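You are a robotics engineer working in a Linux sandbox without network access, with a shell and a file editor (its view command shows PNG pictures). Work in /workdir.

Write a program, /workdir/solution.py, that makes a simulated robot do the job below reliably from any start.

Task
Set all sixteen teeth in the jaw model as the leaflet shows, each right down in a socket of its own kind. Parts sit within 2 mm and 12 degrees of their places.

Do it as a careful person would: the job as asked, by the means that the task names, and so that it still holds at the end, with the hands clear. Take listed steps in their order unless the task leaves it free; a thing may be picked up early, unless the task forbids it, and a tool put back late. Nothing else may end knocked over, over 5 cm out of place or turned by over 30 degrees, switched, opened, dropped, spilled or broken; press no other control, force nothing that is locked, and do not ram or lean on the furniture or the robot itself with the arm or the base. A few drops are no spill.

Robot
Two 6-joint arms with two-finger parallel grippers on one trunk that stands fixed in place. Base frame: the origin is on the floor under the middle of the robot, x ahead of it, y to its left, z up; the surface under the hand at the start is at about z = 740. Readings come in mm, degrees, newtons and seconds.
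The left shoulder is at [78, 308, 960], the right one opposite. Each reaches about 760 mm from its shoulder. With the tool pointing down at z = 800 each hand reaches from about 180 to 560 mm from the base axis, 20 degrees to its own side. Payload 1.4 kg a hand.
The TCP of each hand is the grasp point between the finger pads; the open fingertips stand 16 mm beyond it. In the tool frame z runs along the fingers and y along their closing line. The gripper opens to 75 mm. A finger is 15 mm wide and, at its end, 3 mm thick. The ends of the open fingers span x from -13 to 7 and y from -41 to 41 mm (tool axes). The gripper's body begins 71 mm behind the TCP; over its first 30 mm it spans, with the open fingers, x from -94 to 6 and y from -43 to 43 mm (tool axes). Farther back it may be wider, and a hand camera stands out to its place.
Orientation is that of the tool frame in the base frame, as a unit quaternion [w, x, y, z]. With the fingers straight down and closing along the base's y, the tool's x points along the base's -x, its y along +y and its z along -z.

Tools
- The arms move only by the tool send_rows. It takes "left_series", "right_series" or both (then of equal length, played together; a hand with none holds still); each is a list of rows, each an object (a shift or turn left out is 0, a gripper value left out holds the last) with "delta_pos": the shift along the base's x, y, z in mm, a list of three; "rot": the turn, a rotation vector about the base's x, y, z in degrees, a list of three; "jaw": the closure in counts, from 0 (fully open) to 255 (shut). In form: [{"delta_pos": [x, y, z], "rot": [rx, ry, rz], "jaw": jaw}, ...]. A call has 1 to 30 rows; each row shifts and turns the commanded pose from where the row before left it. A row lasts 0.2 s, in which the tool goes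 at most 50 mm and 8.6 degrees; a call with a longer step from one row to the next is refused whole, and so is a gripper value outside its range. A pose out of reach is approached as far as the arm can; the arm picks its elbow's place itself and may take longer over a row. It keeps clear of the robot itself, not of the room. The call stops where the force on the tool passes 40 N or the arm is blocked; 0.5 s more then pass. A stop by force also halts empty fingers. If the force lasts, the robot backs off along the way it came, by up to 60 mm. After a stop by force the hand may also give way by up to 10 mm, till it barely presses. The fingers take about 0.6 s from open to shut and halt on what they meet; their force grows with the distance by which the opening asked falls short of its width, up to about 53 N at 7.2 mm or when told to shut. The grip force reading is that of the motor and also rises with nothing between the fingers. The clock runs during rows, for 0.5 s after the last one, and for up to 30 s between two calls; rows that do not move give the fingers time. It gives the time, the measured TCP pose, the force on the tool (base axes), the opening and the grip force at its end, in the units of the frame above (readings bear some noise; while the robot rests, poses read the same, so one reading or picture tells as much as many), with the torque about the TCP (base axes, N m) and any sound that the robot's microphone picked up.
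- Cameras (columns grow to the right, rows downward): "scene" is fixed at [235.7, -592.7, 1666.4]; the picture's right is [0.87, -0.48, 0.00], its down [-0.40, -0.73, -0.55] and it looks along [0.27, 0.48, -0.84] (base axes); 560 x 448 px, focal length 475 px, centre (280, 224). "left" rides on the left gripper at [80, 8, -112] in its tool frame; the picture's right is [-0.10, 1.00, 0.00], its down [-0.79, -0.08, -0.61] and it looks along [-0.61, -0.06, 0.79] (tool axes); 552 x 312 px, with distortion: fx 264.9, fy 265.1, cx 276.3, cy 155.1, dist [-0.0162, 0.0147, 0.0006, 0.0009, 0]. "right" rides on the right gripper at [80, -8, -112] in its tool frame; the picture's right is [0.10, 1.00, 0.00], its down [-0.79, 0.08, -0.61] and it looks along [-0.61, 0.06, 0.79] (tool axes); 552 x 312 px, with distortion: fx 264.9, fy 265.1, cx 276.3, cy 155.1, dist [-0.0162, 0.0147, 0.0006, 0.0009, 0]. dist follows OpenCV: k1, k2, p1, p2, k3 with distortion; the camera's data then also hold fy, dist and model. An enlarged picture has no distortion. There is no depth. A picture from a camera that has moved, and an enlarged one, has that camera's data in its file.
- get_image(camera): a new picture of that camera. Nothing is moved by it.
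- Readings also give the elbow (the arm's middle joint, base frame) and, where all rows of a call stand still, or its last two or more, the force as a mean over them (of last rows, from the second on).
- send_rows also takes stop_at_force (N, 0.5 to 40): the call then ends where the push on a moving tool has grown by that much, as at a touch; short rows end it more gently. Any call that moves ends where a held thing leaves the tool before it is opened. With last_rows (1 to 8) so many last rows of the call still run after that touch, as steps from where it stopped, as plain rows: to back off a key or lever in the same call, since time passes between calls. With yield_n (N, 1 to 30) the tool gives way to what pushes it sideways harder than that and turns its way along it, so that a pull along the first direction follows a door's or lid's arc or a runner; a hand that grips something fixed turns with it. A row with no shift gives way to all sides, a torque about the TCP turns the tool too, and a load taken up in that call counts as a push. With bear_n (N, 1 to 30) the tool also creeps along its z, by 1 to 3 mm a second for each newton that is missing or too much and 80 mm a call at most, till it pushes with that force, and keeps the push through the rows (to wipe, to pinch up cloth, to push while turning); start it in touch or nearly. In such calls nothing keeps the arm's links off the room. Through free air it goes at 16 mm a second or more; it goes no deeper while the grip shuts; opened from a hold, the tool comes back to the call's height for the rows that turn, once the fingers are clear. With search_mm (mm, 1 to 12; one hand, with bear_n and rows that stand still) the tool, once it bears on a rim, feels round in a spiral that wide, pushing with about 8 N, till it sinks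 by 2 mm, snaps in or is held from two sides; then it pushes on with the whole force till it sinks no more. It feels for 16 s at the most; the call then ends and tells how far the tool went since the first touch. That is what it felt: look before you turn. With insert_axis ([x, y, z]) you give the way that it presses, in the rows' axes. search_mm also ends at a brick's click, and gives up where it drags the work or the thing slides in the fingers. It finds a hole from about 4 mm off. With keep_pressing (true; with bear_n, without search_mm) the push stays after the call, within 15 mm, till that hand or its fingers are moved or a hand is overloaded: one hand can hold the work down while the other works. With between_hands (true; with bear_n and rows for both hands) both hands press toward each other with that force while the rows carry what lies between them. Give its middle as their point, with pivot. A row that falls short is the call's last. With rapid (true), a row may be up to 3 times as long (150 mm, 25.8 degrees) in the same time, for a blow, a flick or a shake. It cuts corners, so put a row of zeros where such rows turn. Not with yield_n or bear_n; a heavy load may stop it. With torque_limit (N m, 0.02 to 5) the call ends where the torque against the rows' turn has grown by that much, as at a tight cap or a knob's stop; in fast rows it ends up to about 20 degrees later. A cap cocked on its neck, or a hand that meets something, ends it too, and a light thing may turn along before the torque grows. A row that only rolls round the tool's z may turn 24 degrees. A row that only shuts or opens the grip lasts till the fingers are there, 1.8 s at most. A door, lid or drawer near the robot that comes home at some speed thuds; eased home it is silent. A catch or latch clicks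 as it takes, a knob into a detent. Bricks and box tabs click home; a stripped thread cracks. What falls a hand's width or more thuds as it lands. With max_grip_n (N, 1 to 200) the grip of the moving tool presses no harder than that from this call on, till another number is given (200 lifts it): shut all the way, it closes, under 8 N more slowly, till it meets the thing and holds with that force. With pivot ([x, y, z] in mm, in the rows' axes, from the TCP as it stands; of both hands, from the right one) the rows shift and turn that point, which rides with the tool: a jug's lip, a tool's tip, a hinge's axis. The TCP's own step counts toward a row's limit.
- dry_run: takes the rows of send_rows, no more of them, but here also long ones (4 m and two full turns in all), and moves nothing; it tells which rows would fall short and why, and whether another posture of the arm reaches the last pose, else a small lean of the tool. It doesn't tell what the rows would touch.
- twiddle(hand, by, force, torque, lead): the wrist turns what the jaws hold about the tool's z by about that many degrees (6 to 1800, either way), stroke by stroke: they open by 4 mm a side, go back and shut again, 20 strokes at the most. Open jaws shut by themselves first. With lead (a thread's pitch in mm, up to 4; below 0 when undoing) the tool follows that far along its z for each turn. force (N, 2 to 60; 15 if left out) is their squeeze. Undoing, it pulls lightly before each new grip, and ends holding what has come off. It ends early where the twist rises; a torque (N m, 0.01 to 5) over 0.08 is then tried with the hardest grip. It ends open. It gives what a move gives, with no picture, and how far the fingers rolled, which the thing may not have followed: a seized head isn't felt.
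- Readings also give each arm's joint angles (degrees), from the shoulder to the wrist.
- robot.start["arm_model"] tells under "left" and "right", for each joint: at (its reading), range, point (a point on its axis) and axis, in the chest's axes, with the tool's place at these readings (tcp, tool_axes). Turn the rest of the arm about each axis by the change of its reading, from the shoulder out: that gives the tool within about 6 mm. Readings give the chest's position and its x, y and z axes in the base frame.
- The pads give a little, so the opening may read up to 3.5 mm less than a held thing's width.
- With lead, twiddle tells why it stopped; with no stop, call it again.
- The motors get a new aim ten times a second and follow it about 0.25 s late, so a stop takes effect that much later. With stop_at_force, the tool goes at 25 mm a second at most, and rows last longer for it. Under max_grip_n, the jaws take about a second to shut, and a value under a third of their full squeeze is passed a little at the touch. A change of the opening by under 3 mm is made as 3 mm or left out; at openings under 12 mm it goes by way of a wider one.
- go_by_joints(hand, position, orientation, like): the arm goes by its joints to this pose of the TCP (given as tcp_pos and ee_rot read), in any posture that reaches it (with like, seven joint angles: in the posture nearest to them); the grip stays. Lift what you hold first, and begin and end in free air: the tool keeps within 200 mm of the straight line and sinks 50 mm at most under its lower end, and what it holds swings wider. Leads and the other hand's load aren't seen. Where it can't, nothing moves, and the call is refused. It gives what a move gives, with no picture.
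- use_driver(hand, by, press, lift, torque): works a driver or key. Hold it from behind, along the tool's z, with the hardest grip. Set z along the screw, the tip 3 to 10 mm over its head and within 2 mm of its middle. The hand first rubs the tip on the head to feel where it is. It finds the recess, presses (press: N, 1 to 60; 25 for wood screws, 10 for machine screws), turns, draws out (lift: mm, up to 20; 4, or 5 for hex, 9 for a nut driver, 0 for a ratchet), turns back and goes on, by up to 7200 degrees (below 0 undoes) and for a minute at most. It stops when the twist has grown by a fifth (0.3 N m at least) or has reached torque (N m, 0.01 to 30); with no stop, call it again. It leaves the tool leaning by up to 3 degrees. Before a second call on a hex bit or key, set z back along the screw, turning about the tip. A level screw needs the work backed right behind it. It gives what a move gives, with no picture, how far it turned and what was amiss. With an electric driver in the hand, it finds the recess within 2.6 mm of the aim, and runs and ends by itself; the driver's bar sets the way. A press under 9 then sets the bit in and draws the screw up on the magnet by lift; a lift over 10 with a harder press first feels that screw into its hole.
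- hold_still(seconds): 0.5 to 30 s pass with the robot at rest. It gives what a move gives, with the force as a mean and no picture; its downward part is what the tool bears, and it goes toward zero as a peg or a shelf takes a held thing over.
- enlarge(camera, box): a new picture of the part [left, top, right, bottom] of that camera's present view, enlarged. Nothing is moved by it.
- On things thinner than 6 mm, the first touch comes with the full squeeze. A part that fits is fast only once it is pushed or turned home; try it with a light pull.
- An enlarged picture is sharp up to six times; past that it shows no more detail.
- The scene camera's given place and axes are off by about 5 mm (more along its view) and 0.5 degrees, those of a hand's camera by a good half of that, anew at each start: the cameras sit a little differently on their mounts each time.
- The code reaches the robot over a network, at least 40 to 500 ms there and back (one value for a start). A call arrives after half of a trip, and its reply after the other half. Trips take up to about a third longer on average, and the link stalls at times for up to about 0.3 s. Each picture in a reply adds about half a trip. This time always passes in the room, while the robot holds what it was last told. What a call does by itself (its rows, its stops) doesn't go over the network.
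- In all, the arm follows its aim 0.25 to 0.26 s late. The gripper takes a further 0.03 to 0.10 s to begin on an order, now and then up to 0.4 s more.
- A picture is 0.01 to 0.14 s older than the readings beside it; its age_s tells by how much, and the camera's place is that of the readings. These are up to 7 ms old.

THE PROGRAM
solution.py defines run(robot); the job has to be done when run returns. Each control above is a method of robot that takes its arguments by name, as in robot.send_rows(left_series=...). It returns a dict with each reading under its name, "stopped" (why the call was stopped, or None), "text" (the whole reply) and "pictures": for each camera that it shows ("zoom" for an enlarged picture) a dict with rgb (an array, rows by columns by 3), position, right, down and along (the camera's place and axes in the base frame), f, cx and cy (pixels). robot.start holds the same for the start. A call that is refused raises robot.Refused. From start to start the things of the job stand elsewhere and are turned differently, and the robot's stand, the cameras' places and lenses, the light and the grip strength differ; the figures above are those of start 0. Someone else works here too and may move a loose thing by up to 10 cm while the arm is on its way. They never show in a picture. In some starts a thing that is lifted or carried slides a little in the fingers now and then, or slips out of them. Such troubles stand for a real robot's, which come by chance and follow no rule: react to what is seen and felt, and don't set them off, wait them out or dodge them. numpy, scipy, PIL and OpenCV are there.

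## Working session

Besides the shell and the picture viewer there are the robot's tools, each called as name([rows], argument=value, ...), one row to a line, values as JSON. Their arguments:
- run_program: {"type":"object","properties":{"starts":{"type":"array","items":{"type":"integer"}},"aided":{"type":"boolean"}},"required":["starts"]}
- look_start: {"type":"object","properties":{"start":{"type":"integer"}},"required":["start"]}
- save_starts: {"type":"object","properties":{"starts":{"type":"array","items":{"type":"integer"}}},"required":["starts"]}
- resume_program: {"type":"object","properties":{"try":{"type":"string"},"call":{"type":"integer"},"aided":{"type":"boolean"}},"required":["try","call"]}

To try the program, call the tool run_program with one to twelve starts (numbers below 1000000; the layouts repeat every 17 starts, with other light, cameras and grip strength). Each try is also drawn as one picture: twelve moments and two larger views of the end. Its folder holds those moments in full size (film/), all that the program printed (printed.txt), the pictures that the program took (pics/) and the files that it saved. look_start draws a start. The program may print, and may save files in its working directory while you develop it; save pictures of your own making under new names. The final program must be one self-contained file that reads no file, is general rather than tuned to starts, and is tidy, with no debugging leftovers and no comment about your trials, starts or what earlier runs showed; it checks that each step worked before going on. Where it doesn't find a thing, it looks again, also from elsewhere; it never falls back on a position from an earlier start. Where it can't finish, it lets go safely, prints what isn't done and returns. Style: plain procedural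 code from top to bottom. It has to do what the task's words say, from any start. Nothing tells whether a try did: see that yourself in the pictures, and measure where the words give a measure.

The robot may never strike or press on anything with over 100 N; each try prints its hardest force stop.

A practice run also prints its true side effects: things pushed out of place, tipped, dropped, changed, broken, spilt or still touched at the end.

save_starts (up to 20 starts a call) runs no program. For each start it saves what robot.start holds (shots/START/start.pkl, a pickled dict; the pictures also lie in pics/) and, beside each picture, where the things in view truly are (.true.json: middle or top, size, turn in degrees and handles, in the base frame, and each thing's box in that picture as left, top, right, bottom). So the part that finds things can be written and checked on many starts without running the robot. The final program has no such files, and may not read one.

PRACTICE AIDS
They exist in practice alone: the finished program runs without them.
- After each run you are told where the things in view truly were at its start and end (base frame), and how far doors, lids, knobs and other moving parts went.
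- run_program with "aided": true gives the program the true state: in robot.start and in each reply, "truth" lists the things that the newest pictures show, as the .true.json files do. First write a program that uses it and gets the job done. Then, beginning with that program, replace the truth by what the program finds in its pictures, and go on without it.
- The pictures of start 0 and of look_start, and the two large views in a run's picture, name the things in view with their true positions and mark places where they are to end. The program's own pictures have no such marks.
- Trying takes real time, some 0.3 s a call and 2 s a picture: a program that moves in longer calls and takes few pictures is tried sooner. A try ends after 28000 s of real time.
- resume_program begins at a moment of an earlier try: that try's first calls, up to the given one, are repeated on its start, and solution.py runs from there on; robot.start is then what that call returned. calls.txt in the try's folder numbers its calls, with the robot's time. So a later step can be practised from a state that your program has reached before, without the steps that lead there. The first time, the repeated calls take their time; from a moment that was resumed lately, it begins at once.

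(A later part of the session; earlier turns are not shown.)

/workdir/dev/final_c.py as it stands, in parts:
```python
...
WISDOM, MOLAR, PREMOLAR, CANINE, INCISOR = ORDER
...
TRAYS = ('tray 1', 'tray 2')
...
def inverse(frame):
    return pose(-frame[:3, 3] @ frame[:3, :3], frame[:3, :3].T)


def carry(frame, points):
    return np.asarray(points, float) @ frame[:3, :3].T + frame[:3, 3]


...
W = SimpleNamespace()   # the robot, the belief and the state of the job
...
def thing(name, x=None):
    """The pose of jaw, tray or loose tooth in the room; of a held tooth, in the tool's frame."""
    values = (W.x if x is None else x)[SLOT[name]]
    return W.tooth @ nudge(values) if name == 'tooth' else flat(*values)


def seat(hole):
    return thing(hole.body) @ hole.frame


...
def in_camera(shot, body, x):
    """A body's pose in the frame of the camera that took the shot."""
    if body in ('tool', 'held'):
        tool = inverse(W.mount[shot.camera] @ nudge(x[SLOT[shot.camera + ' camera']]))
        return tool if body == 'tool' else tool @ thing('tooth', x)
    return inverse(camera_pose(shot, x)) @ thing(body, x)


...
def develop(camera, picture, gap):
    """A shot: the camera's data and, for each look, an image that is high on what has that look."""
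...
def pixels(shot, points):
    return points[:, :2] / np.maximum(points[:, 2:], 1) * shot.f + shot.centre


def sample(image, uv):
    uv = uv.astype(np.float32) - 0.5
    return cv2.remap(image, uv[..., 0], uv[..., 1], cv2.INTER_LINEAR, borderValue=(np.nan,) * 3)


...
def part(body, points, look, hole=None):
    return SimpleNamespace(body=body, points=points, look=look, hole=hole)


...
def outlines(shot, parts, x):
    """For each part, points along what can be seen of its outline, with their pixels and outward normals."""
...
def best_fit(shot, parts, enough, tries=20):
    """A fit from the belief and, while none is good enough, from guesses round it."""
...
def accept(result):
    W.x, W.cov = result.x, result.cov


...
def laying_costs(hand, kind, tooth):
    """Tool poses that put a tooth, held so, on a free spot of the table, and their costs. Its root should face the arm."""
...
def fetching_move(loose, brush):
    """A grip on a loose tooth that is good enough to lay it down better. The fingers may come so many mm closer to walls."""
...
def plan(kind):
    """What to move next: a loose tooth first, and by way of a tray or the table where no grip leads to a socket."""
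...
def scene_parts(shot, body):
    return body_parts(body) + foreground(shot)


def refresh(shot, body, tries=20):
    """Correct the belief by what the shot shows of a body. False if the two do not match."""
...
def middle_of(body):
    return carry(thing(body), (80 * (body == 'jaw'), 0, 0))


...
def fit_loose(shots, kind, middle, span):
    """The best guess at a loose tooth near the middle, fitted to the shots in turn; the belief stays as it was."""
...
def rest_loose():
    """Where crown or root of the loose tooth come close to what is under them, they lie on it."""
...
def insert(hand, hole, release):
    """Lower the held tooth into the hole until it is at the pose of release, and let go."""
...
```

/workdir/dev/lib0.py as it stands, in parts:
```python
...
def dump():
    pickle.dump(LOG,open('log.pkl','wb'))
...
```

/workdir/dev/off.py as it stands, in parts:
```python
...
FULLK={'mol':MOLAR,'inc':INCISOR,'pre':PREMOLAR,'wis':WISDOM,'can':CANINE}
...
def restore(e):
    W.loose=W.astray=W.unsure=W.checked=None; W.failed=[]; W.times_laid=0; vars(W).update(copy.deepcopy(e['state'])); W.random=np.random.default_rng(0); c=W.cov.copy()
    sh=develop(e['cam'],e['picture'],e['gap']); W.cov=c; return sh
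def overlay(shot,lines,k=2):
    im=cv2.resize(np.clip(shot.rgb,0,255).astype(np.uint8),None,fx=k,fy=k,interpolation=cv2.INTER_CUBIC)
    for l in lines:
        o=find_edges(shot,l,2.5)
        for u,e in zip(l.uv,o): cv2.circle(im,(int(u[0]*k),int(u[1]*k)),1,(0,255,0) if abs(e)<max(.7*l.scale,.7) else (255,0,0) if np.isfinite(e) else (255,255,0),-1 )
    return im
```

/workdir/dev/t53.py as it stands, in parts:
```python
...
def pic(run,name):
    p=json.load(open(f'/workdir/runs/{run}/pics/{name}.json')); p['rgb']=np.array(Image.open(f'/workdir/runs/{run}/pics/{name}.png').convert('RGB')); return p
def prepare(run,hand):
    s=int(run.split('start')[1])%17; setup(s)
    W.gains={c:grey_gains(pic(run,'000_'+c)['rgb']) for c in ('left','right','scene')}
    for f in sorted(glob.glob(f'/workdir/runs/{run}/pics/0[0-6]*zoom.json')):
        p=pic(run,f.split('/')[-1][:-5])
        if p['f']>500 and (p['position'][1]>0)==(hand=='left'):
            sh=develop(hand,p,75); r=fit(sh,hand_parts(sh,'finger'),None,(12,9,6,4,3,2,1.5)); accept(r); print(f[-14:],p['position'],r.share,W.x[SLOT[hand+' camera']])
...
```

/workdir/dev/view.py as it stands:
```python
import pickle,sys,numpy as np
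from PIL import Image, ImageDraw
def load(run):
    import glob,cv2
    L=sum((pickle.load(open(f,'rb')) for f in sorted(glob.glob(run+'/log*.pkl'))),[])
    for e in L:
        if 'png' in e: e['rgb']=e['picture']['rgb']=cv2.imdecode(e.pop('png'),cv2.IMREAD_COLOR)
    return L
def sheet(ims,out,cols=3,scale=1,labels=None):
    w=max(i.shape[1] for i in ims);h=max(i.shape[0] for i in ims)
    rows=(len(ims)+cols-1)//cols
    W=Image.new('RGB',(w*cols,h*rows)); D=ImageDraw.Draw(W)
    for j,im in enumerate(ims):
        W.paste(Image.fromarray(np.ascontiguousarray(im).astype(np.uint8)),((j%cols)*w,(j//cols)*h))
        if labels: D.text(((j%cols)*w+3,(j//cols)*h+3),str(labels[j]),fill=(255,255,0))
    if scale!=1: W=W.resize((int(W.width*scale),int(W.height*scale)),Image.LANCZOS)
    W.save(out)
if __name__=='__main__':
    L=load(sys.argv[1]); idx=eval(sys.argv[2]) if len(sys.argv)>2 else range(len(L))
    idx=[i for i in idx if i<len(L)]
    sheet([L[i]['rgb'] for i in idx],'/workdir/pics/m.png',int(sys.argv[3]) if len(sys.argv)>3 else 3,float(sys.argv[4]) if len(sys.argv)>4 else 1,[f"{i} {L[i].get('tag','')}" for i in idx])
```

```bash
cd /workdir; cat build.sh; cat dev/t53.py; cat dev/off.py; cat runs/032_start8504/printed.txt; ls runs/032_start8504; ls runs/032_start8504/pics | tr '\n' ' ' | head -c 3000
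```

```text
#!/bin/bash
cd /workdir; cat src/a_model.py src/b_see.py src/c_plan.py src/d_move.py src/e_job.py > solution.py
for f in "$@"; do cat dev/$f.py >> solution.py; done
python3 -m py_compile solution.py && wc -l solution.py
exec(open('/workdir/dev/off.py').read())
import json,glob
from PIL import Image
def pic(run,name):
    p=json.load(open(f'/workdir/runs/{run}/pics/{name}.json')); p['rgb']=np.array(Image.open(f'/workdir/runs/{run}/pics/{name}.png').convert('RGB')); return p
def prepare(run,hand):
    s=int(run.split('start')[1])%17; setup(s)
    W.gains={c:grey_gains(pic(run,'000_'+c)['rgb']) for c in ('left','right','scene')}
    for f in sorted(glob.glob(f'/workdir/runs/{run}/pics/0[0-6]*zoom.json')):
        p=pic(run,f.split('/')[-1][:-5])
        if p['f']>500 and (p['position'][1]>0)==(hand=='left'):
            sh=develop(hand,p,75); r=fit(sh,hand_parts(sh,'finger'),None,(12,9,6,4,3,2,1.5)); accept(r); print(f[-14:],p['position'],r.share,W.x[SLOT[hand+' camera']])
if __name__=='__main__':
    run='029_start6806'; prepare(run,'right')
    W.held=SimpleNamespace(hand='right',kind=MOLAR,target=None)
    p=pic(run,'225_zoom'); T=picture_pose(p)@inverse(W.mount['right']); pitch=np.degrees(np.arccos(-T[2,2])); print(pitch)
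    k=np.argmin(abs(GRIPS-[0,pitch,0]).sum(1)); W.tooth=inverse(grip_poses(MOLAR)[k]); ims=[]
    for n,g in (('225',29.8),('227',26.5),('230',26.5),('235',26.5)):
        W.gap['right']=g; sh=develop('right',pic(run,n+'_zoom'),g)
        print(n,[(gg,round(agreement(sh,outlines(sh,hand_parts(SimpleNamespace(camera='right',gap=gg),'finger'),W.x))[0],2)) for gg in range(23,33)])
        see_held(sh); t=thing('tooth'); print(n,t[:3,3],turn_of(t[:3,:3]))
        ims.append(overlay(sh,outlines(sh,tooth_parts('held',MOLAR)+hand_parts(sh,'finger'),W.x)))
    sheet(ims,'/workdir/pics/m.png',2,0.65)
import sys,pickle,time,copy; sys.path.insert(0,'/workdir/dev')
from view import load,sheet
for f in ('a_model','b_see','c_plan','d_move','e_job'): exec(open(f'/workdir/src/{f}.py').read())
np.set_printoptions(suppress=True,linewidth=170,precision=2)
LAYS=pickle.load(open('/workdir/dev/layouts.pkl','rb'))
FULLK={'mol':MOLAR,'inc':INCISOR,'pre':PREMOLAR,'wis':WISDOM,'can':CANINE}
LAY={'left':['mol','inc','pre','wis','can','mol','inc','pre'],'right':['pre','mol','inc','can','wis','inc','pre','mol']}
def setup(s):
    st=pickle.load(open(f'/workdir/shots/{s}/start.pkl','rb'))
    begin(SimpleNamespace(start=st))
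    for b,h in zip(TRAYS,SIDE):
        for o,k in zip([o for o in W.holes if o.body==b],LAY[h]): o.kind=FULLK[k]
        x,y,a=LAYS[s][h]; W.x[SLOT[b]]=(x,y,TRAY_Z,a)
    x,y,a=LAYS[s]['jaw']; W.x[SLOT['jaw']]=(x,y,GUM_Z,a)
    return st
def shotof(p): return develop(p['cam'],p,p['state'].get(p['cam']+'_finger_gap',0))
def restore(e):
    W.loose=W.astray=W.unsure=W.checked=None; W.failed=[]; W.times_laid=0; vars(W).update(copy.deepcopy(e['state'])); W.random=np.random.default_rng(0); c=W.cov.copy()
    sh=develop(e['cam'],e['picture'],e['gap']); W.cov=c; return sh
def overlay(shot,lines,k=2):
    im=cv2.resize(np.clip(shot.rgb,0,255).astype(np.uint8),None,fx=k,fy=k,interpolation=cv2.INTER_CUBIC)
    for l in lines:
        o=find_edges(shot,l,2.5)
        for u,e in zip(l.uv,o): cv2.circle(im,(int(u[0]*k),int(u[1]*k)),1,(0,255,0) if abs(e)<max(.7*l.scale,.7) else (255,0,0) if np.isfinite(e) else (255,255,0),-1 )
    return im
molar: the tooth slipped from the fingers
molar: the tooth is not to be found
Not set: 3 x molar, 4 x premolar, 2 x canine, 4 x incisor
calls.txt
film
film.png
pics
printed.txt
solution.py
000_left.json 000_left.png 000_right.json 000_right.png 000_scene.json 000_scene.png 004_scene.json 004_scene.png 007_zoom.json 007_zoom.png 008_zoom.json 008_zoom.png 013_zoom.json 013_zoom.png 014_zoom.json 014_zoom.png 016_zoom.json 016_zoom.png 019_zoom.json 019_zoom.png 021_zoom.json 021_zoom.png 024_zoom.json 024_zoom.png 026_zoom.json 026_zoom.png 028_zoom.json 028_zoom.png 034_zoom.json 034_zoom.png 036_zoom.json 036_zoom.png 039_zoom.json 039_zoom.png 041_zoom.json 041_zoom.png 044_zoom.json 044_zoom.png 046_zoom.json 046_zoom.png 048_zoom.json 048_zoom.png 053_zoom.json 053_zoom.png 055_zoom.json 055_zoom.png 061_zoom.json 061_zoom.png 064_zoom.json 064_zoom.png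 066_zoom.json 066_zoom.png 077_zoom.json 077_zoom.png 084_zoom.json 084_zoom.png 086_zoom.json 086_zoom.png 093_zoom.json 093_zoom.png 097_zoom.json 097_zoom.png 099_zoom.json 099_zoom.png 106_zoom.json 106_zoom.png 111_zoom.json 111_zoom.png 113_zoom.json 113_zoom.png 120_zoom.json 120_zoom.png 123_zoom.json 123_zoom.png 125_zoom.json 125_zoom.png 135_zoom.json 135_zoom.png 141_zoom.json 141_zoom.png 143_zoom.json 143_zoom.png 150_zoom.json 150_zoom.png 155_zoom.json 155_zoom.png 158_zoom.json 158_zoom.png 160_zoom.json 160_zoom.png 162_zoom.json 162_zoom.png 165_zoom.json 165_zoom.png 167_zoom.json 167_zoom.png 169_zoom.json 169_zoom.png 172_zoom.json 172_zoom.png 174_zoom.json 174_zoom.png 176_zoom.json 176_zoom.png 179_zoom.json 179_zoom.png 181_zoom.json 181_zoom.png 186_zoom.json 186_zoom.png 189_zoom.json 189_zoom.png 192_zoom.json 192_zoom.png 198_zoom.json 198_zoom.png 200_zoom.json 200_zoom.png 202_zoom.json 202_zoom.png 204_zoom.json 204_zoom.png 208_zoom.json 208_zoom.png 212_zoom.json 212_zoom.png 215_zoom.json 215_zoom.png 217_zoom.json 217_zoom.png 220_zoom.json 220_zoom.png 225_zoom.json 225_zoom.png 227_zoom.json 227_zoom.png 229_zoom.json 229_zoom.png 232_zoom.json 232_zoom.png 234_zoom.json 234_zoom.png 237_zoom.json 237_zoom.png 239_zoom.json 239_zoom.png 242_zoom.json 242_zoom.png 244_zoom.json 244_zoom.png 246_zoom.json 246_zoom.png 248_zoom.json 248_zoom.png 252_zoom.json 252_zoom.png 254_zoom.json 254_zoom.png 256_zoom.json 256_zoom.png 258_zoom.json 258_zoom.png 260_zoom.json 260_zoom.png 262_zoom.json 262_zoom.png 265_zoom.json 265_zoom.png 268_zoom.json 268_zoom.png 270_zoom.json 270_zoom.png 272_zoom.json 272_zoom.png 275_zoom.json 275_zoom.png 278_zoom.json 278_zoom.png 280_zoom.json 280_zoom.png 282_zoom.json 282_zoom.png 284_zoom.json 284_zoom.png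 286_zoom.json 286_zoom.png 290_zoom.json 290_zoom.png 293_zoom.json 293_zoom.png 296_zoom.json 296_zoom.png 298_zoom.json 298_zoom.png 301_zoom.json 301_zoom.png 303_zoom.json 303_zoom.png 305_zoom.json 305_zoom.png 307_zoom.json 307_zoom.png 309_zoom.json 309_zoom.png 311_zoom.json 311_zoom.png 314_zoom.json 314_zoom.png 316_zoom.json 316_zoom.png 318_zoom.json 318_zoom.png 320_zoom.json 320_zoom.png 323_zoom.json 323_zoom.png 327_zoom.json 327_zoom.png 329_zoom.json 329_zoom.png 333_zoom.json 333_zoom.p
```

```bash
cd /workdir; sed -n 140,178p runs/032_start8504/calls.txt | cut -c1-220; cat dev/hooks.py; cat dev/e9.py; cat dev/e5.py; cat dev/view.py; nproc
```

```text
140 265.4 s enlarge
141 270.2 s send_rows
142 270.3 s enlarge
143 278.5 s send_rows
144 278.7 s enlarge
145 282.0 s send_rows
146 282.2 s enlarge
147 285.1 s send_rows
148 285.4 s enlarge
149 289.1 s send_rows
150 289.3 s enlarge
151 291.7 s send_rows
152 296.8 s send_rows
153 303.5 s send_rows
154 303.6 s enlarge
155 311.6 s send_rows
156 316.7 s send_rows
157 316.8 s enlarge
158 321.3 s send_rows
159 321.5 s enlarge
160 329.5 s send_rows
161 331.1 s send_rows
162 337.8 s send_rows
163 338.8 s send_rows
164 339.0 s enlarge
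165 344.2 s send_rows
166 344.3 s enlarge
167 349.4 s send_rows
168 349.5 s enlarge
169 353.9 s send_rows
170 354.1 s enlarge
171 361.9 s send_rows
172 366.9 s send_rows
173 367.1 s enlarge
174 373.2 s send_rows
175 379.9 s send_rows
176 380.9 s send_rows
177 381.0 s enlarge
178 384.2 s send_rows


# ======== development hooks
import pickle, copy, sys, traceback, time
np.set_printoptions(suppress=True, linewidth=170, precision=2)
_LOG = []; _MOV = []; _F = open('trace.txt', 'w'); _T = {'t': 0, 'n': 0}
def _say(*a): print(*a, file=_F, flush=True)
def _hname(h):
    if h is None: return 'None'
    if h.body == 'tooth': return f'loose(root {h.root})'
    return f"{h.body}#{[id(o) for o in W.holes].index(id(h))}:{h.kind[:3]}"
def _state(): return copy.deepcopy({k: v for k, v in vars(W).items() if k not in ('robot', 'random')})
_develop = develop
def develop(camera, picture, gap):
    shot = _develop(camera, picture, gap)
    shot.index = len(_LOG)
    _LOG.append(dict(picture={k: v for k, v in picture.items() if k != 'rgb'}, cam=camera, gap=gap, png=cv2.imencode('.png', picture['rgb'])[1], state=_state(), tag=sys._getframe(2).f_code.co_name, fits=[], truth=_T.get('truth'), call=_T.get('calls')))
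    return shot
_accept = accept
def accept(r):
    if _LOG:
        _LOG[r.shot.index]['fits'].append([(l.part.look, l.uv) for l in r.lines])
    d = ''
    for b in sorted({l.part.body for l in r.lines}):
        p = np.concatenate([l.points for l in r.lines if l.part.body == b]).mean(0)
        a0, a1 = in_camera(r.shot, b, W.x), in_camera(r.shot, b, r.x)
        d += f" {b} moved {carry(inverse(a0) @ a1, p) - p}"
        if b in ('held', 'tooth'): d += f" x {r.x[SLOT['tooth']]}"
    _say(f"   pic {r.shot.index} {sys._getframe(1).f_code.co_name} share {r.share:.2f}/{r.count} att {getattr(r, 'attempt', '')}{d}")
    _accept(r)
_fit = fit
def fit(shot, *a, **k):
    r = _fit(shot, *a, **k); r.shot = shot; return r
_note = note
def note(reply):
    _T['t'] = reply['time']; _T['n'] += 1; _T['r'] = reply
    if reply.get('stopped'): _say('   STOP', reply['stopped'], reply['text'][:300].replace('\n', ' '))
    elif 'text' in reply and any(w in reply['text'] for w in ('short', 'sound', 'heard', 'thud', 'click')): _say('   TEXT', [l for l in reply['text'].split('\n') if any(w in l for w in ('short', 'sound', 'heard', 'thud', 'click'))])
    _note(reply)
    if hasattr(W, 'command'): _MOV.append((reply['time'], {h: (W.command[h].copy(), W.read[h].copy(), reply[h + '_joint angles'], reply[h + '_wrist_force']) for h in SIDE}, W.active))
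    return reply
_steer = steer
def steer(hand, *goals, **k):
    goal = goals[-1]; before = goal[:3, 3] - tool(hand)[:3, 3]
    ok = _steer(hand, *goals, **k); t = tool(hand)
    _say(f"      steer {before} -> {goal[:3, 3] - t[:3, 3]} rot {turn_of(goal[:3, :3] @ t[:3, :3].T)} F {_T['r'][hand + '_wrist_force']} gap {W.gap[hand]} t {_T['t']}")
    return ok
class _Robot:
    def __init__(s, r): s.r = r; s.start = r.start; s.Refused = r.Refused
    def __getattr__(s, n):
        def f(**k):
            rep = getattr(s.r, n)(**k); _T['calls'] = _T.get('calls', 0) + 1; _T['truth'] = rep.get('truth'); return rep
        return f
_pick = pick
def pick(move):
    _say(f"PICK call {_T['calls']} t {_T['t']} {move.hand} {_hname(move.source)} -> {_hname(move.target)} grip rot {turn_of(move.grip[:3, :3])} open {move.opening:.0f} cost {move.cost:.1f} seat {seat(move.source)[:3, 3]} axis {seat(move.source)[:3, 2]} -> {move.target and seat(move.target)[:3, 3]}")
    return _pick(move)
_place_costs = place_costs
def place_costs(hand, hole, grips, *a):
    c, f = _place_costs(hand, hole, grips, *a)
    if len(grips) == 1: _say(f"  PLACE cost {c} at {f[0][:3, 3]} rot {turn_of(f[0][:3, :3])} gap {W.gap[hand]}")
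    return c, f
def _traced(name, show):
    f = globals()[name]
    def g(*a, **k):
        t0 = time.process_time()
        try: r = f(*a, **k)
        except Trouble as e:
            _say(f'  TROUBLE in {name}: {e} (call {_T.get("calls")})'); raise
        _say(f'  {name.upper()} [{time.process_time() - t0:.1f}s call {_T.get("calls")}]', show(r, *a)); return r
    globals()[name] = g
_traced('measure_tooth', lambda r, kind, place, first: f"{r} at {place} -> " + (f"{thing('tooth')[:3, 3]} axis {thing('tooth')[:3, 2]} loose {bool(W.loose)}" if r else ''))
_traced('find_tooth', lambda r, kind: r)
_traced('lay_down', lambda r, hand: f'{W.astray}')
_traced('insert', lambda r, hand, hole, release: _hname(hole))
_traced('check_seat', lambda r, hole, shots: f'{_hname(hole)} {r}')
_traced('find_again', lambda r, hand, body: f'{body} {W.x[SLOT[body]]}')
_traced('inspect_jaw', lambda r: '')
_traced('back_off', lambda r: '')
_traced('plan', lambda r, kind: '')
_fit_loose = fit_loose
def fit_loose(shots, *a):
    t0 = time.process_time(); r = _fit_loose(shots, *a)
    _say(f"   loose pics {[s.index for s in shots]} share {r.share:.2f} {getattr(r, 'place', '')} root {r.loose.root if r.share else ''} [{time.process_time() - t0:.1f}s]")
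    return r
_run = run
def run(robot):
    try: (experiment if 'experiment' in globals() else _run)(_Robot(robot))
    except BaseException: print(traceback.format_exc()[-200:]); _say(traceback.format_exc())
    finally:
        _say('END', _T['t'], {k: W.x[v].round(1).tolist() for k, v in SLOT.items()})
        _say('SEATS', [(h.kind[:3], seat(h)[:3, 3].round(1).tolist(), round(turn_of(seat(h)[:3, :3])[2])) for h in W.holes if h.body == 'jaw'])
        for k in range(0, len(_LOG), 60): pickle.dump(_LOG[k:k + 60], open(f'log{k // 60}.pkl', 'wb'))
        pickle.dump(_MOV, open('mov.pkl', 'wb'))

def experiment(robot):
    """The whole job, with drops injected, and with the believed places shifted as if things had been moved."""
    rng = np.random.default_rng(int(abs(robot.start['left_tcp_pos'][0] * 1000 + robot.start['right_tcp_pos'][1] * 77)))
    other = np.random.default_rng(int(abs(robot.start['left_tcp_pos'][0] * 1000)))
    global pick, insert
    inner, inner2 = pick, insert
    def shove(body):
        if body != 'tooth' and other.random() < 0.1:
            a, d = other.uniform(0, 6.28), other.uniform(15, 100)
            s = np.array([d * np.cos(a), d * np.sin(a), 0, other.uniform(-15, 15)])
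            _say('SHOVE', body, W.x[SLOT[body]], s); W.x[SLOT[body]] += s
    def pick(move):
        if move.source.body != 'tooth' and rng.random() < 0.45:
            _DROP['rows'] = int(rng.integers(7, 36)); _say('WILL DROP after', _DROP['rows'])
        else: _DROP['rows'] = None
        shove(move.source.body)
        return inner(move)
    def insert(hand, hole, release):
        shove(hole.body)
        return inner2(hand, hole, release)
    _run(_Dropper(robot))


_DROP = {'rows': None}
class _Dropper:
    """Opens the fingers for a moment after so many rows, and reports it like a slip."""
    def __init__(s, r): s.r = r; s.start = r.start; s.Refused = r.Refused
    def __getattr__(s, n): return getattr(s.r, n)
    def send_rows(s, **k):
        key = [a for a in k if a.endswith('_series')][0]; rows = k[key]
        if _DROP['rows'] is None or not W.held or any('jaw' in r for r in rows): return s.r.send_rows(**k)
        if _DROP['rows'] >= len(rows):
            _DROP['rows'] -= len(rows); return s.r.send_rows(**k)
        n = _DROP['rows']; _DROP['rows'] = None
        rows = [dict(r) for r in rows[:n + 3]]; rows[n]['jaw'] = int(255 * (1 - (W.gap[key[:-7]] + 9) / 75))
        s.r.send_rows(**{key: rows}); rep = s.r.send_rows(**{key: [{'jaw': 255}]})
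        rep['stopped'] = 'stopped in row 1: the held thing left the tool'
        return rep
import pickle,sys,numpy as np
from PIL import Image, ImageDraw
def load(run):
    import glob,cv2
    L=sum((pickle.load(open(f,'rb')) for f in sorted(glob.glob(run+'/log*.pkl'))),[])
    for e in L:
        if 'png' in e: e['rgb']=e['picture']['rgb']=cv2.imdecode(e.pop('png'),cv2.IMREAD_COLOR)
    return L
def sheet(ims,out,cols=3,scale=1,labels=None):
    w=max(i.shape[1] for i in ims);h=max(i.shape[0] for i in ims)
    rows=(len(ims)+cols-1)//cols
    W=Image.new('RGB',(w*cols,h*rows)); D=ImageDraw.Draw(W)
    for j,im in enumerate(ims):
        W.paste(Image.fromarray(np.ascontiguousarray(im).astype(np.uint8)),((j%cols)*w,(j//cols)*h))
        if labels: D.text(((j%cols)*w+3,(j//cols)*h+3),str(labels[j]),fill=(255,255,0))
    if scale!=1: W=W.resize((int(W.width*scale),int(W.height*scale)),Image.LANCZOS)
    W.save(out)
if __name__=='__main__':
    L=load(sys.argv[1]); idx=eval(sys.argv[2]) if len(sys.argv)>2 else range(len(L))
    idx=[i for i in idx if i<len(L)]
    sheet([L[i]['rgb'] for i in idx],'/workdir/pics/m.png',int(sys.argv[3]) if len(sys.argv)>3 else 3,float(sys.argv[4]) if len(sys.argv)>4 else 1,[f"{i} {L[i].get('tag','')}" for i in idx])
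2
```

```bash
cd /workdir; cat > dev/t60.py <<'E'
import sys; sys.path.insert(0,'dev')
from view import sheet
from PIL import Image
import numpy as np
ims=[np.array(Image.open(f'runs/032_start8504/pics/{n}_zoom.png').convert('RGB')) for n in (155,158,160,162)]
print(ims[0].shape)
sheet(ims,'/workdir/pics/m.png',2,0.9)
E
python3 dev/t60.py
```

```text
(315, 552, 3)
```

View /workdir/pics/m.png

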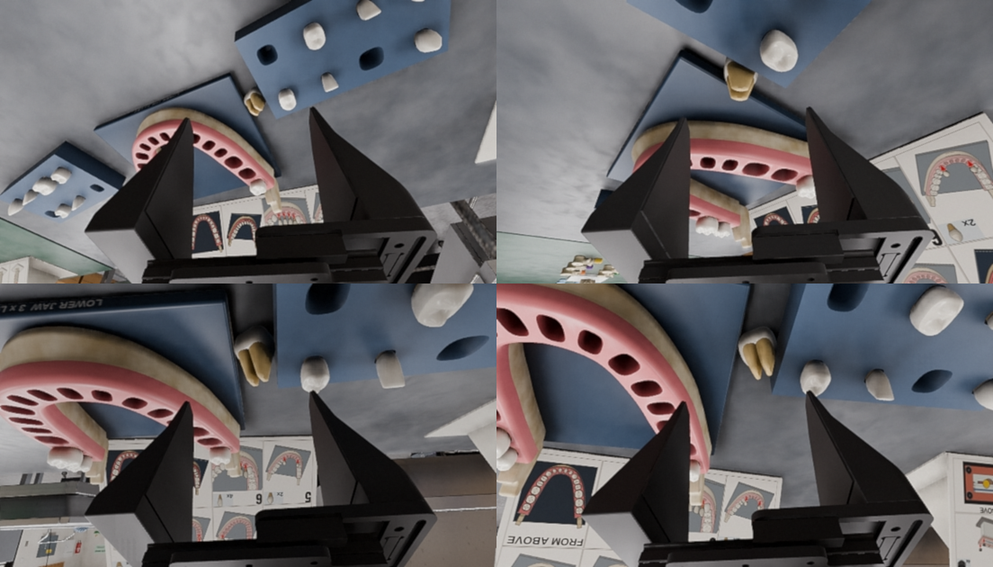

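```bash
cd /workdir; cat > dev/t61.py <<'E'
__name__='x'
exec(open('/workdir/dev/t53.py').read())
def case():
    run='032_start8504'; prepare(run,'left'); W.found={'jaw',*TRAYS}
    for n in (7,16,19,21,24,26,28):
        pass
    def sh(n): return develop('left',pic(run,f'{n:03d}_zoom'),75)
    for n in (7,8,13,14,16,19,21,24,26,28,34,36,39,41,44,46,48):
        p=pic(run,f'{n:03d}_zoom')
        if p['f']>400 or p['position'][1]<0: continue
        s=sh(n)
        for b in ('jaw','tray 1'):
            r=best_fit(s,scene_parts(s,b),0.7,30)
            if r.share>0.7 and r.count>100: accept(r)
            print(n,b,round(r.share,2),r.count)
    jaw=[h for h in W.holes if h.body=='jaw']; t1=[h for h in W.holes if h.body=='tray 1']
    jaw[7].full=jaw[15].full=jaw[14].full=True; t1[3].full=False; t1[5].full=False
    shots=[]
    for n in (155,158,160,162,165,167,169,172):
        s=sh(n); r=best_fit(s,scene_parts(s,'jaw'),0.65,20); print(n,r.share,r.count)
        if r.share>0.5: accept(r)
        shots.append(s)
    return shots
shots=case()
pickle.dump((shots,{k:v for k,v in vars(W).items() if k!='robot'}),open('/workdir/dev/case8504.pkl','wb'))
E
python3 dev/t61.py
```

```text
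/014_zoom.json [350.6, 250.6, 1086.4] 0.855072463768116 [ 1.16 -1.92 -1.94  0.06  0.02  0.08]
13 jaw 0.22 273
13 tray 1 0.93 581
16 jaw 0.91 275
16 tray 1 0.8 607
19 jaw 0.99 362
19 tray 1 0.0 0
21 jaw 0.99 451
21 tray 1 0.0 0
24 jaw 0.99 329
24 tray 1 0.9 115
26 jaw 1.0 372
26 tray 1 0.92 76
28 jaw 1.0 404
28 tray 1 1.0 41
155 0.9414893617021277 188
158 0.8493150684931506 146
160 0.8686274509803922 510
162 0.951048951048951 286
165 0.9433962264150944 212
167 0.8972602739726028 146
169 0.8622047244094488 508
172 0.9102564102564102 312
```

```bash
cd /workdir; cat > dev/t62.py <<'E'
exec(open('/workdir/dev/off.py').read())
shots,state=pickle.load(open('/workdir/dev/case8504.pkl','rb')); vars(W).update(state)
_fit=fit; LOG=[]
def fit(shot,*a,**k):
    r=_fit(shot,*a,**k); LOG.append((round(r.share,2),r.count,thing('tooth',r.x))); return r
seen=fit_loose(shots[:1],MOLAR,np.array([520,100,776.]),240); print(seen.share,seen.place)
for l in LOG: print(l[:2],l[2][:3,3],l[2][:3,2])
LOG.clear()
seen=fit_loose(shots[:4],MOLAR,seen.place,44); print(seen.share,seen.place)
for k in range(0,len(LOG),4): print([l[:2] for l in LOG[k:k+4]],LOG[k+3][2][:3,3],LOG[k+3][2][:3,2])
W.x,W.cov,W.tooth,W.loose=seen.x,seen.cov,seen.tooth,seen.loose
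ims=[]
for s in shots[:4]:
    L=outlines(s,scene_parts(s,'tooth'),W.x); im=overlay(s,L,5); c=(pixels(s,carry(in_camera(s,'tooth',W.x),[(0,0,0)]))[0]*5).astype(int)
    im=np.pad(im,((250,250),(250,250),(0,0))); ims.append(im[c[1]:c[1]+500,c[0]:c[0]+500])
sheet(ims,'/workdir/pics/m.png',4,0.8)
E
python3 dev/t62.py 2>&1 | sed 's/np.float64//g'
```

```text
0.7 [536.97  86.44 761.36]
((0.45), 22) [ 512.61 -109.47  799.09] [-0.01 -0.12  0.99]
((0.1), 21) [ 513.74 -110.71  811.02] [0.14 0.02 0.99]
((0.27), 26) [ 512.62 -109.34  815.9 ] [ 0.24 -0.06  0.97]
((0.68), 59) [549.76  86.17 757.04] [0.95 0.24 0.21]
((0.55), 60) [550.1   85.8  754.31] [0.98 0.2  0.1 ]
((0.52), 66) [527.95  94.39 790.3 ] [0.92 0.19 0.34]
((0.45), 67) [528.29  94.07 788.68] [0.94 0.18 0.29]
((0.56), 59) [536.89  86.38 760.36] [ 0.19 -0.1  -0.98]
((0.7), 60) [536.97  86.44 761.36] [ 0.23 -0.09 -0.97]
((0.16), 45) [411.47 120.12 767.48] [-0.1  -0.    0.99]
((0.17), 42) [410.99 121.09 767.24] [-0.09 -0.03  1.  ]
((0.03), 64) [556.23 315.84 789.03] [0.75 0.45 0.49]
((0.05), 62) [556.38 316.5  789.7 ] [0.66 0.46 0.59]
0.48372308366236244 [537.83  89.1  761.59]
[((0.59), 58), ((0.27), 98), ((0.41), 108), ((0.2), 105)] [550.17  86.54 762.49] [0.97 0.24 0.06]
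[((0.59), 61), ((0.19), 95), ((0.36), 108), ((0.09), 109)] [551.09  84.75 760.57] [0.96 0.27 0.05]
[((0.54), 65), ((0.25), 113), ((0.18), 112), ((0.23), 115)] [533.71  90.17 781.81] [0.9  0.24 0.38]
[((0.45), 66), ((0.21), 116), ((0.23), 116), ((0.21), 117)] [534.04  90.06 780.56] [0.89 0.26 0.38]
[((0.61), 59), ((0.31), 107), ((0.26), 113), ((0.4), 110)] [537.37  86.22 761.61] [ 0.18 -0.13 -0.97]
[((0.53), 58), ((0.33), 109), ((0.3), 116), ((0.48), 108)] [536.54  86.92 761.46] [ 0.14 -0.09 -0.99]
[((0.36), 67), ((0.17), 120), ((0.26), 121), ((0.21), 117)] [522.23  93.17 781.15] [ 0.26 -0.17 -0.95]
[((0.23), 65), ((0.15), 119), ((0.36), 118), ((0.24), 114)] [523.07  92.97 781.98] [ 0.27 -0.16 -0.95]
[((0.19), 62), ((0.1), 105), ((0.22), 110), ((0.17), 108)] [535.44  76.03 771.65] [-0.24 -0.86  0.45]
[((0.31), 64), ((0.18), 110), ((0.15), 110), ((0.15), 111)] [537.    74.84 767.82] [-0.04 -0.97  0.26]
[((0.29), 59), ((0.18), 102), ((0.18), 104), ((0.04), 105)] [540.55  63.73 761.08] [-0.4  -0.83  0.4 ]
[((0.31), 58), ((0.15), 98), ((0.15), 103), ((0.11), 99)] [541.36  62.23 754.54] [-0.4  -0.78  0.49]
[((0.27), 70), ((0.22), 120), ((0.18), 119), ((0.23), 120)] [524.66  92.59 775.35] [ 0.37 -0.84 -0.41]
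[((0.28), 69), ((0.15), 116), ((0.2), 122), ((0.18), 118)] [523.98  92.35 775.98] [ 0.34 -0.87 -0.36]
[((0.02), 46), ((0.11), 88), ((0.07), 59), ((0.06), 52)] [552.8  127.12 794.24] [ 0.84 -0.29  0.46]
[((0.08), 48), ((0.15), 80), ((0.14), 72), ((0.12), 52)] [551.91 127.39 793.09] [ 0.67 -0.28  0.69]
[((0.33), 58), ((0.07), 101), ((0.31), 90), ((0.08), 97)] [569.3   85.12 755.09] [ 0.95 -0.2  -0.22]
[((0.25), 59), ((0.07), 103), ((0.28), 96), ((0.06), 98)] [568.5   88.73 759.25] [ 0.98 -0.13 -0.16]
[((0.23), 61), ((0.11), 114), ((0.06), 103), ((0.09), 108)] [512.35  74.98 762.33] [-0.95 -0.32  0.05]
[((0.23), 60), ((0.17), 110), ((0.08), 102), ((0.08), 103)] [513.45  74.59 758.73] [-0.95 -0.29  0.09]
[((0.27), 52), ((0.08), 91), ((0.23), 97), ((0.13), 92)] [571.8   83.65 767.11] [ 0.11 -0.03  0.99]
[((0.38), 52), ((0.11), 94), ((0.29), 95), ((0.03), 95)] [569.1   84.78 770.27] [ 0.19 -0.04  0.98]
[((0.3), 70), ((0.2), 120), ((0.2), 119), ((0.24), 114)] [518.95  87.7  778.17] [ 0.89  0.09 -0.44]
[((0.18), 71), ((0.19), 122), ((0.18), 118), ((0.08), 121)] [517.02  89.35 779.47] [ 0.92  0.15 -0.36]
[((0.28), 61), ((0.25), 104), ((0.2), 110), ((0.05), 107)] [527.15  70.28 759.22] [-0.73 -0.68  0.06]
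[((0.25), 63), ((0.28), 105), ((0.21), 110), ((0.03), 109)] [527.3   70.73 760.02] [-0.71 -0.69  0.08]
[((0.41), 59), ((0.09), 106), ((0.28), 108), ((0.19), 111)] [549.34  86.85 765.05] [ 0.98 -0.02  0.2 ]
[((0.37), 62), ((0.08), 101), ((0.14), 110), ((0.26), 108)] [549.92  87.83 759.52] [ 1.   -0.04 -0.05]
[((0.59), 59), ((0.33), 105), ((0.29), 114), ((0.35), 113)] [537.81  89.28 761.39] [ 0.17 -0.1  -0.98]
[((0.66), 59), ((0.34), 107), ((0.33), 112), ((0.45), 108)] [537.83  89.1  761.59] [ 0.18 -0.1  -0.98]
[((0.35), 60), ((0.27), 112), ((0.12), 101), ((0.1), 108)] [520.05  83.61 763.56] [-0.98 -0.2  -0.07]
[((0.37), 63), ((0.2), 113), ((0.02), 102), ((0.12), 108)] [520.19  83.72 763.51] [-0.98 -0.2  -0.03]
```

View /workdir/pics/m.png

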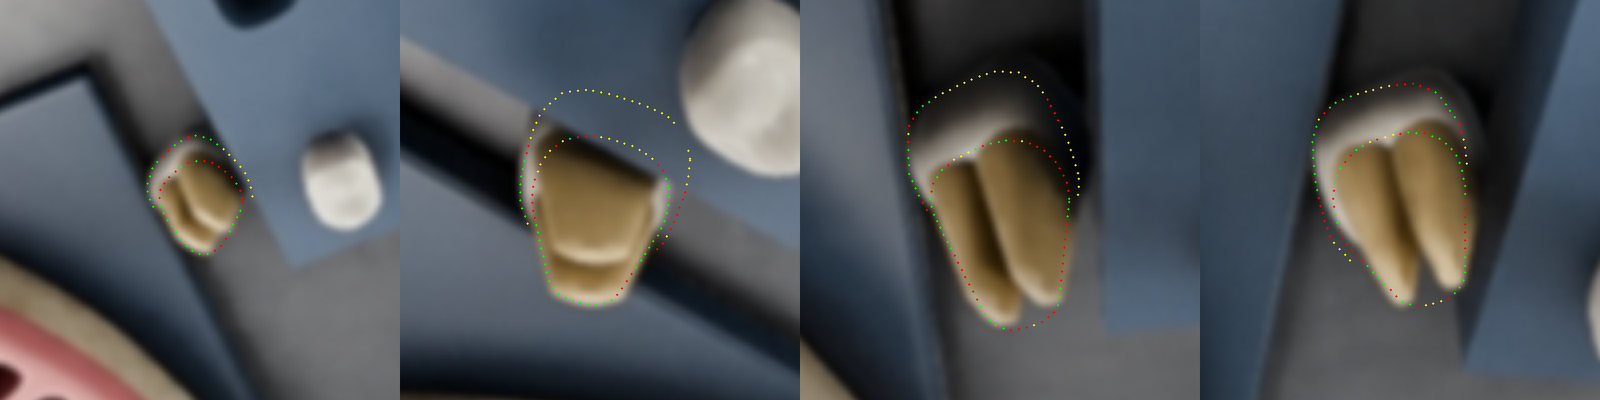

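```bash
cd /workdir; for f in runs/02[0-9]*/trace.txt runs/03*/trace.txt; do awk -v F=$(echo $f | cut -d/ -f2) '/loose pics/{l=$0} /MEASURE_TOOTH/{match(l,/share [0-9.]+/); s=substr(l,RSTART+6,4); r=($0~/True at/)?"T":"F"; print r, s, F}' $f; done > /tmp/m.txt; for r in T F; do echo $r; grep "^$r" /tmp/m.txt | awk '{print $2}' | sort | uniq -c | awk '{printf "%s:%s ",$2,$1}'; echo; done; grep "^F" /tmp/m.txt | awk '$2>0.37' | tr '\n' ';'; ls runs | cut -d_ -f1 | uniq -c | tr '\n' ' '
```

```text
T
0.54:1 0.55:2 0.56:1 0.57:1 0.59:1 0.61:1 0.62:1 0.63:4 0.64:3 0.65:1 0.66:1 0.68:1 0.69:2 0.71:6 0.72:2 0.74:2 0.75:2 0.76:5 0.78:1 0.79:4 0.80:7 0.81:1 0.82:6 0.83:10 0.84:8 0.85:7 0.86:7 0.87:2 0.88:6 0.89:5 0.90:4 0.91:6 0.92:2 0.93:7 0.94:6 0.95:5 0.96:12 0.97:3 0.98:5 0.99:1 1.00:1 
F
0.00:1 0.18:1 0.21:1 0.22:2 0.25:1 0.26:2 0.29:1 0.30:1 0.31:1 0.33:1 0.35:2 0.36:1 0.37:1 0.38:3 0.41:2 0.42:4 0.43:4 0.44:2 0.46:2 0.47:2 0.48:1 0.49:1 
F 0.42 020_start0;F 0.43 020_start11;F 0.42 020_start11;F 0.44 021_start11;F 0.47 021_start11;F 0.42 021_start11;F 0.48 021_start11;F 0.43 021_start11;F 0.38 021_start3;F 0.46 021_start3;F 0.49 023_start12;F 0.38 023_start12;F 0.41 023_start5;F 0.41 023_start5;F 0.47 023_start5;F 0.44 023_start5;F 0.38 023_start5;F 0.46 023_start5;F 0.43 023_start5;F 0.43 023_start5;F 0.42 023_start5;      1 002       1 003       1 004       1 005       1 006       1 007       4 008       1 009       2 010       8 011      12 012       3 013      10 014       4 015       3 016       3 017       4 018       6 019       4 020       6 021       4 022       4 023      10 024       1 025      12 026       2 027       1 028      10 029       2 030       3 031      12 032 
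```

```bash
cd /workdir; cat > dev/t63.py <<'E'
exec(open('/workdir/dev/off.py').read())
shots,state=pickle.load(open('/workdir/dev/case8504.pkl','rb')); vars(W).update(state)
seen=fit_loose(shots[:4],MOLAR,np.array([537,86,761.]),44); print(seen.share,seen.place)
W.x,W.cov,W.tooth,W.loose=seen.x,seen.cov,seen.tooth,seen.loose
rest_loose(); print(thing('tooth'))
for b in (0,3):
    m=fetching_move(W.loose,b)
    if m:
        g=seat(W.loose)@m.grip; print(b,m.hand,m.cost,m.opening,g)
        f,c=laying_costs(m.hand,MOLAR,inverse(m.grip)); print(c.min(),f[c.argmin()]@inverse(m.grip))
m=plan(MOLAR); print(m and (m.cost,m.target))
E
python3 dev/t63.py
```

```text
0.48390649032238414 [537.29  86.59 761.61]
[[ -0.93  -0.32   0.18 536.52]
 [ -0.34   0.93  -0.11  86.33]
 [ -0.14  -0.16  -0.98 763.22]
 [  0.     0.     0.     1.  ]]
0 right 3.1388407977400075 48.0 [[  0.2   -0.98   0.09 537.24]
 [ -0.74  -0.09   0.67  78.29]
 [ -0.64  -0.2   -0.74 764.9 ]
 [  0.     0.     0.     1.  ]]
7.446754382155883 [[   0.93    0.3    -0.23  325.  ]
 [   0.28   -0.13    0.95 -100.  ]
 [   0.26   -0.94   -0.21  762.1 ]
 [   0.      0.      0.      1.  ]]
3 right 3.1388407977400075 48.0 [[  0.2   -0.98   0.09 537.24]
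 [ -0.74  -0.09   0.67  78.29]
 [ -0.64  -0.2   -0.74 764.9 ]
 [  0.     0.     0.     1.  ]]
7.446754382155883 [[   0.93    0.3    -0.23  325.  ]
 [   0.28   -0.13    0.95 -100.  ]
 [   0.26   -0.94   -0.21  762.1 ]
 [   0.      0.      0.      1.  ]]
(np.float64(3.1388407977400075), None)
```

```bash
cd /workdir; cat > dev/t64.py <<'E'
exec(open('/workdir/dev/off.py').read())
import re,glob,os
def root_shows(shot, lines, d=2.5, t=0.08):
    hits=[np.subtract(*(sample(shot.looks['tan'], (line.uv + k*line.scale*line.normal)[None])[0] for k in (-d,d)))>t for line in lines if line.part.look=='root']
    return np.concatenate(hits+[[0]*5]).mean()
_fit=fit; LOG=[]
def fit(shot,*a,**k):
    r=_fit(shot,*a,**k); LOG.append((r.share*min(r.count/35,1),root_shows(shot,r.lines),thing('tooth',r.x),W.loose.root)); return r
def report(tag,shots,kind,place):
    LOG.clear(); seen=fit_loose(shots,kind,place,44); n=len(shots)
    H=[(np.array([l[0] for l in LOG[k:k+n]]),np.array([l[1] for l in LOG[k:k+n]]),LOG[k+n-1][2],LOG[k][3]) for k in range(0,len(LOG),n)]
    others = np.array([carry(seat(hole), (0, 0, 10)) for hole in W.holes if hole.full] + [(0, 0, 0)])
    H=[h for h in H if np.linalg.norm(others-carry(h[2],(0,0,10)),axis=1).min()>12]
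    return H
out=[]; part_=int(sys.argv[1])
if part_==0:
    shots,state=pickle.load(open('/workdir/dev/case8504.pkl','rb')); vars(W).update(state)
    for sh in (shots[:4],shots[4:]): out.append(('8504',None,True,MOLAR,report('8504',sh,MOLAR,np.array([537,86,761.])),None))
for f in sorted(glob.glob('runs/02[0-9]*/trace.txt')+glob.glob('runs/03*/trace.txt'))[part_::2]:
    T=open(f).read().split('\n'); run=os.path.dirname(f); L=None; kind=None
    for l in T:
        if m:=re.search(r'PICK.*#\d+:(\w\w\w)',l): kind=FULLK[m[1]]
        if m:=re.search(r'loose pics (\[.*?\])',l): idx=eval(m[1])
        if m:=re.search(r'MEASURE_TOOTH.*\] (True|False) at \[(.*?)\]',l):
            if L is None: L=load(run)
            if not L: break
            try:
                shots=[restore(L[i]) for i in idx]
                refresh(shots[-1], min(W.found, key=lambda body: np.linalg.norm(middle_of(body) - np.array(m[2].split(),float))), 4)
                out.append((run,idx,m[1]=='True',kind,report(run,shots,kind,np.array(m[2].split(),float)),L[idx[-1]].get('truth')))
            except Exception as e: print(run,idx,repr(e))
    pickle.dump(out,open(f'/workdir/dev/hyp{part_}.pkl','wb'))
print('done',len(out))
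E
export OMP_NUM_THREADS=1 OPENBLAS_NUM_THREADS=1; (python3 dev/t64.py 0 > /tmp/a0.txt 2>&1 &  python3 dev/t64.py 1 > /tmp/a1.txt 2>&1; wait); tail -5 /tmp/a0.txt /tmp/a1.txt
```

```text
tail: option used in invalid context -- 5
```

```bash
cd /workdir; tail -n 5 /tmp/a0.txt /tmp/a1.txt; cat > dev/t65.py <<'E'
import pickle,numpy as np
np.set_printoptions(suppress=True,linewidth=170,precision=2)
O=sum((pickle.load(open(f'/workdir/dev/hyp{k}.pkl','rb')) for k in (0,1)),[])
top=lambda a: np.mean(sorted(a)[-3:])
R=[]
for run,idx,ok,kind,H,truth in O:
    if not H: continue
    b=max(H,key=lambda h:top(h[0])); c=max(H,key=lambda h:top(h[0])+0.3*max(top(h[1])-0.4,0))
    d=np.linalg.norm(b[2][:3,3]-c[2][:3,3])
    R.append((ok,top(b[0]),top(b[1]),b[3]))
    if top(b[0])<0.6 or d>2: print(run[-11:],idx and idx[0],ok,kind[:3],'%.2f %.2f'%(top(b[0]),top(b[1])),b[3],b[2][:3,3].round(),'%.2f'%b[2][2,2], ('-> %.2f %.2f'%(top(c[0]),top(c[1])),c[3],c[2][:3,3].round()) if d>2 else '')
print(np.percentile([r[2] for r in R if r[0] and r[3]>20],[0,5,25,50,75]))
E
python3 dev/t65.py
```

```text
==> /tmp/a0.txt <==
runs/023_start3 [46, 47, 48, 49] AttributeError("'NoneType' object has no attribute 'root'")
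runs/023_start3 [61, 62, 63, 64] AttributeError("'NoneType' object has no attribute 'root'")
runs/023_start3 [66, 67, 68, 69] AttributeError("'NoneType' object has no attribute 'root'")
runs/023_start3 [70, 71, 72, 73] AttributeError("'NoneType' object has no attribute 'root'")
done 2

==> /tmp/a1.txt <==
runs/023_start5 [266, 267, 268, 269] AttributeError("'NoneType' object has no attribute 'root'")
runs/023_start5 [272, 273, 274, 275] AttributeError("'NoneType' object has no attribute 'root'")
runs/027_start170004 [27, 28, 29, 30] AttributeError("'NoneType' object has no attribute 'root'")
runs/030_start3412 [21, 22, 23, 24] AttributeError("'NoneType' object has no attribute 'root'")
done 0
8504 None True mol 0.48 0.85 27.7 [537.  87. 762.] -0.98 
8504 None True mol 0.48 0.50 27.7 [552.  86. 763.] 0.07 ('-> 0.47 0.81', 27.7, array([537.,  88., 765.]))
[0.5  0.51 0.59 0.67 0.76]
```

```bash
cd /workdir; sed -i 's/,W.loose.root)); return r/,W.loose and W.loose.root)); return r/' dev/t64.py
export OMP_NUM_THREADS=1 OPENBLAS_NUM_THREADS=1; (python3 dev/t64.py 0 > /tmp/a0.txt 2>&1 &  python3 dev/t64.py 1 > /tmp/a1.txt 2>&1; wait); tail -n 3 /tmp/a0.txt /tmp/a1.txt; python3 dev/t65.py
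```

```text
==> /tmp/a0.txt <==
done 99

==> /tmp/a1.txt <==
done 93
8504 None True mol 0.48 0.85 27.7 [537.  87. 762.] -0.98 
8504 None True mol 0.48 0.50 27.7 [552.  86. 763.] 0.07 ('-> 0.47 0.81', 27.7, array([537.,  88., 765.]))
/020_start0 68 True mol 0.57 0.77 27.7 [531.  75. 760.] -0.34 
/020_start0 99 False pre 0.41 0.65 27.7 [535.  69. 753.] -0.71 
/020_start0 142 False can 0.32 0.45 27.7 [ 567. -167.  762.] 0.14 ('-> 0.31 0.58', 27.7, array([ 540., -153.,  764.]))
/020_start2 48 False mol 0.22 0.46 27.7 [499.  50. 771.] 0.29 
/020_start2 53 False mol 0.27 0.00 27.7 [659. -25. 810.] 0.59 
021_start11 23 False wis 0.26 0.49 27.7 [457. 128. 764.] -0.06 
021_start11 118 False can 0.43 0.59 27.7 [477.  80. 766.] 0.03 
021_start11 141 False inc 0.46 0.41 27.7 [522.  55. 763.] 0.37 
021_start11 145 False inc 0.43 0.19 27.7 [465. 106. 764.] 0.11 ('-> 0.41 0.46', 27.7, array([457., 135., 771.]))
021_start11 149 False inc 0.47 0.36 27.7 [570.  42. 763.] 0.34 
021_start11 154 False inc 0.43 0.48 27.7 [521.  54. 762.] 0.07 
/021_start2 35 False mol 0.17 0.16 27.7 [560. 140. 768.] -0.10 
/021_start2 67 True mol 0.57 0.00 27.7 [625. -45. 813.] 0.28 ('-> 0.52 0.63', 8, array([616., -43., 806.]))
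/021_start2 77 True mol 0.54 0.00 0 [616. -45. 806.] 0.97 
/022_start3 125 True pre 0.36 0.62 27.7 [ 461. -145.  771.] 0.24 
023_start12 29 False wis 0.47 0.00 27.7 [785.  89. 751.] 0.04 
023_start12 30 False wis 0.27 0.00 27.7 [690. -18. 815.] -0.10 
023_start12 34 False wis 0.29 0.37 27.7 [476.  -6. 758.] 0.01 ('-> 0.27 0.47', 27.7, array([490.,  20., 755.]))
023_start12 38 False wis 0.36 0.00 27.7 [636. -52. 762.] -0.37 
023_start12 42 False wis 0.30 0.40 27.7 [587. -91. 761.] 0.12 
023_start12 46 False wis 0.37 0.65 27.7 [494.  29. 759.] -0.05 
/023_start3 46 False wis 0.30 0.31 27.7 [ 529. -238.  808.] 0.12 
/023_start3 61 False wis 0.36 0.00 0 [537. -62. 791.] 0.99 
/023_start3 66 False wis 0.37 0.48 27.7 [ 466. -110.  767.] -0.15 
/023_start3 70 False wis 0.25 0.00 27.7 [546. -37. 818.] 0.29 
020_start11 24 False wis 0.22 0.08 27.7 [644. 258. 833.] 0.99 
020_start11 55 False mol 0.43 0.00 0 [618.  56. 803.] 1.00 
020_start11 59 False mol 0.42 0.00 0 [618.  56. 803.] 1.00 
021_start12 41 True wis 0.52 0.81 27.7 [508. 135. 760.] 0.62 
021_start12 53 True wis 0.56 0.89 27.7 [509. 132. 761.] 0.61 
021_start12 59 True wis 0.60 0.89 27.7 [510. 132. 760.] 0.61 
/021_start3 120 False pre 0.35 0.50 27.7 [472. -87. 768.] 0.14 
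/021_start3 124 False pre 0.37 0.44 27.7 [ 462. -106.  771.] -0.21 ('-> 0.37 0.68', 27.7, array([473., -85., 768.]))
/021_start3 128 False pre 0.45 0.30 27.7 [682. -40. 769.] 0.04 
/022_start2 109 True pre 0.33 0.50 27.7 [524. -17. 764.] 0.06 
/022_start5 146 True inc 0.47 0.57 27.7 [512. 123. 762.] 0.03 
/023_start5 187 False inc 0.41 0.46 27.7 [523. -18. 767.] 0.41 
/023_start5 191 False inc 0.43 0.41 27.7 [556. -29. 763.] 0.15 
/023_start5 195 False inc 0.46 0.47 27.7 [583. -37. 765.] 0.22 
/023_start5 199 False inc 0.46 0.22 27.7 [478.  41. 764.] 0.20 
/023_start5 206 False inc 0.34 0.00 27.7 [681.  -8. 810.] 0.09 
/023_start5 210 False inc 0.36 0.26 27.7 [691. -31. 758.] -0.05 
/023_start5 214 False inc 0.48 0.47 27.7 [557. 149. 766.] 0.01 
/023_start5 242 False inc 0.43 0.45 27.7 [651. -48. 764.] 0.04 
/023_start5 246 False inc 0.44 0.44 27.7 [565. -33. 763.] 0.10 ('-> 0.40 0.58', 27.7, array([595., -45., 772.]))
/023_start5 250 False inc 0.44 0.44 27.7 [523. -17. 765.] 0.19 
[0.   0.38 0.74 0.81 0.88]
```

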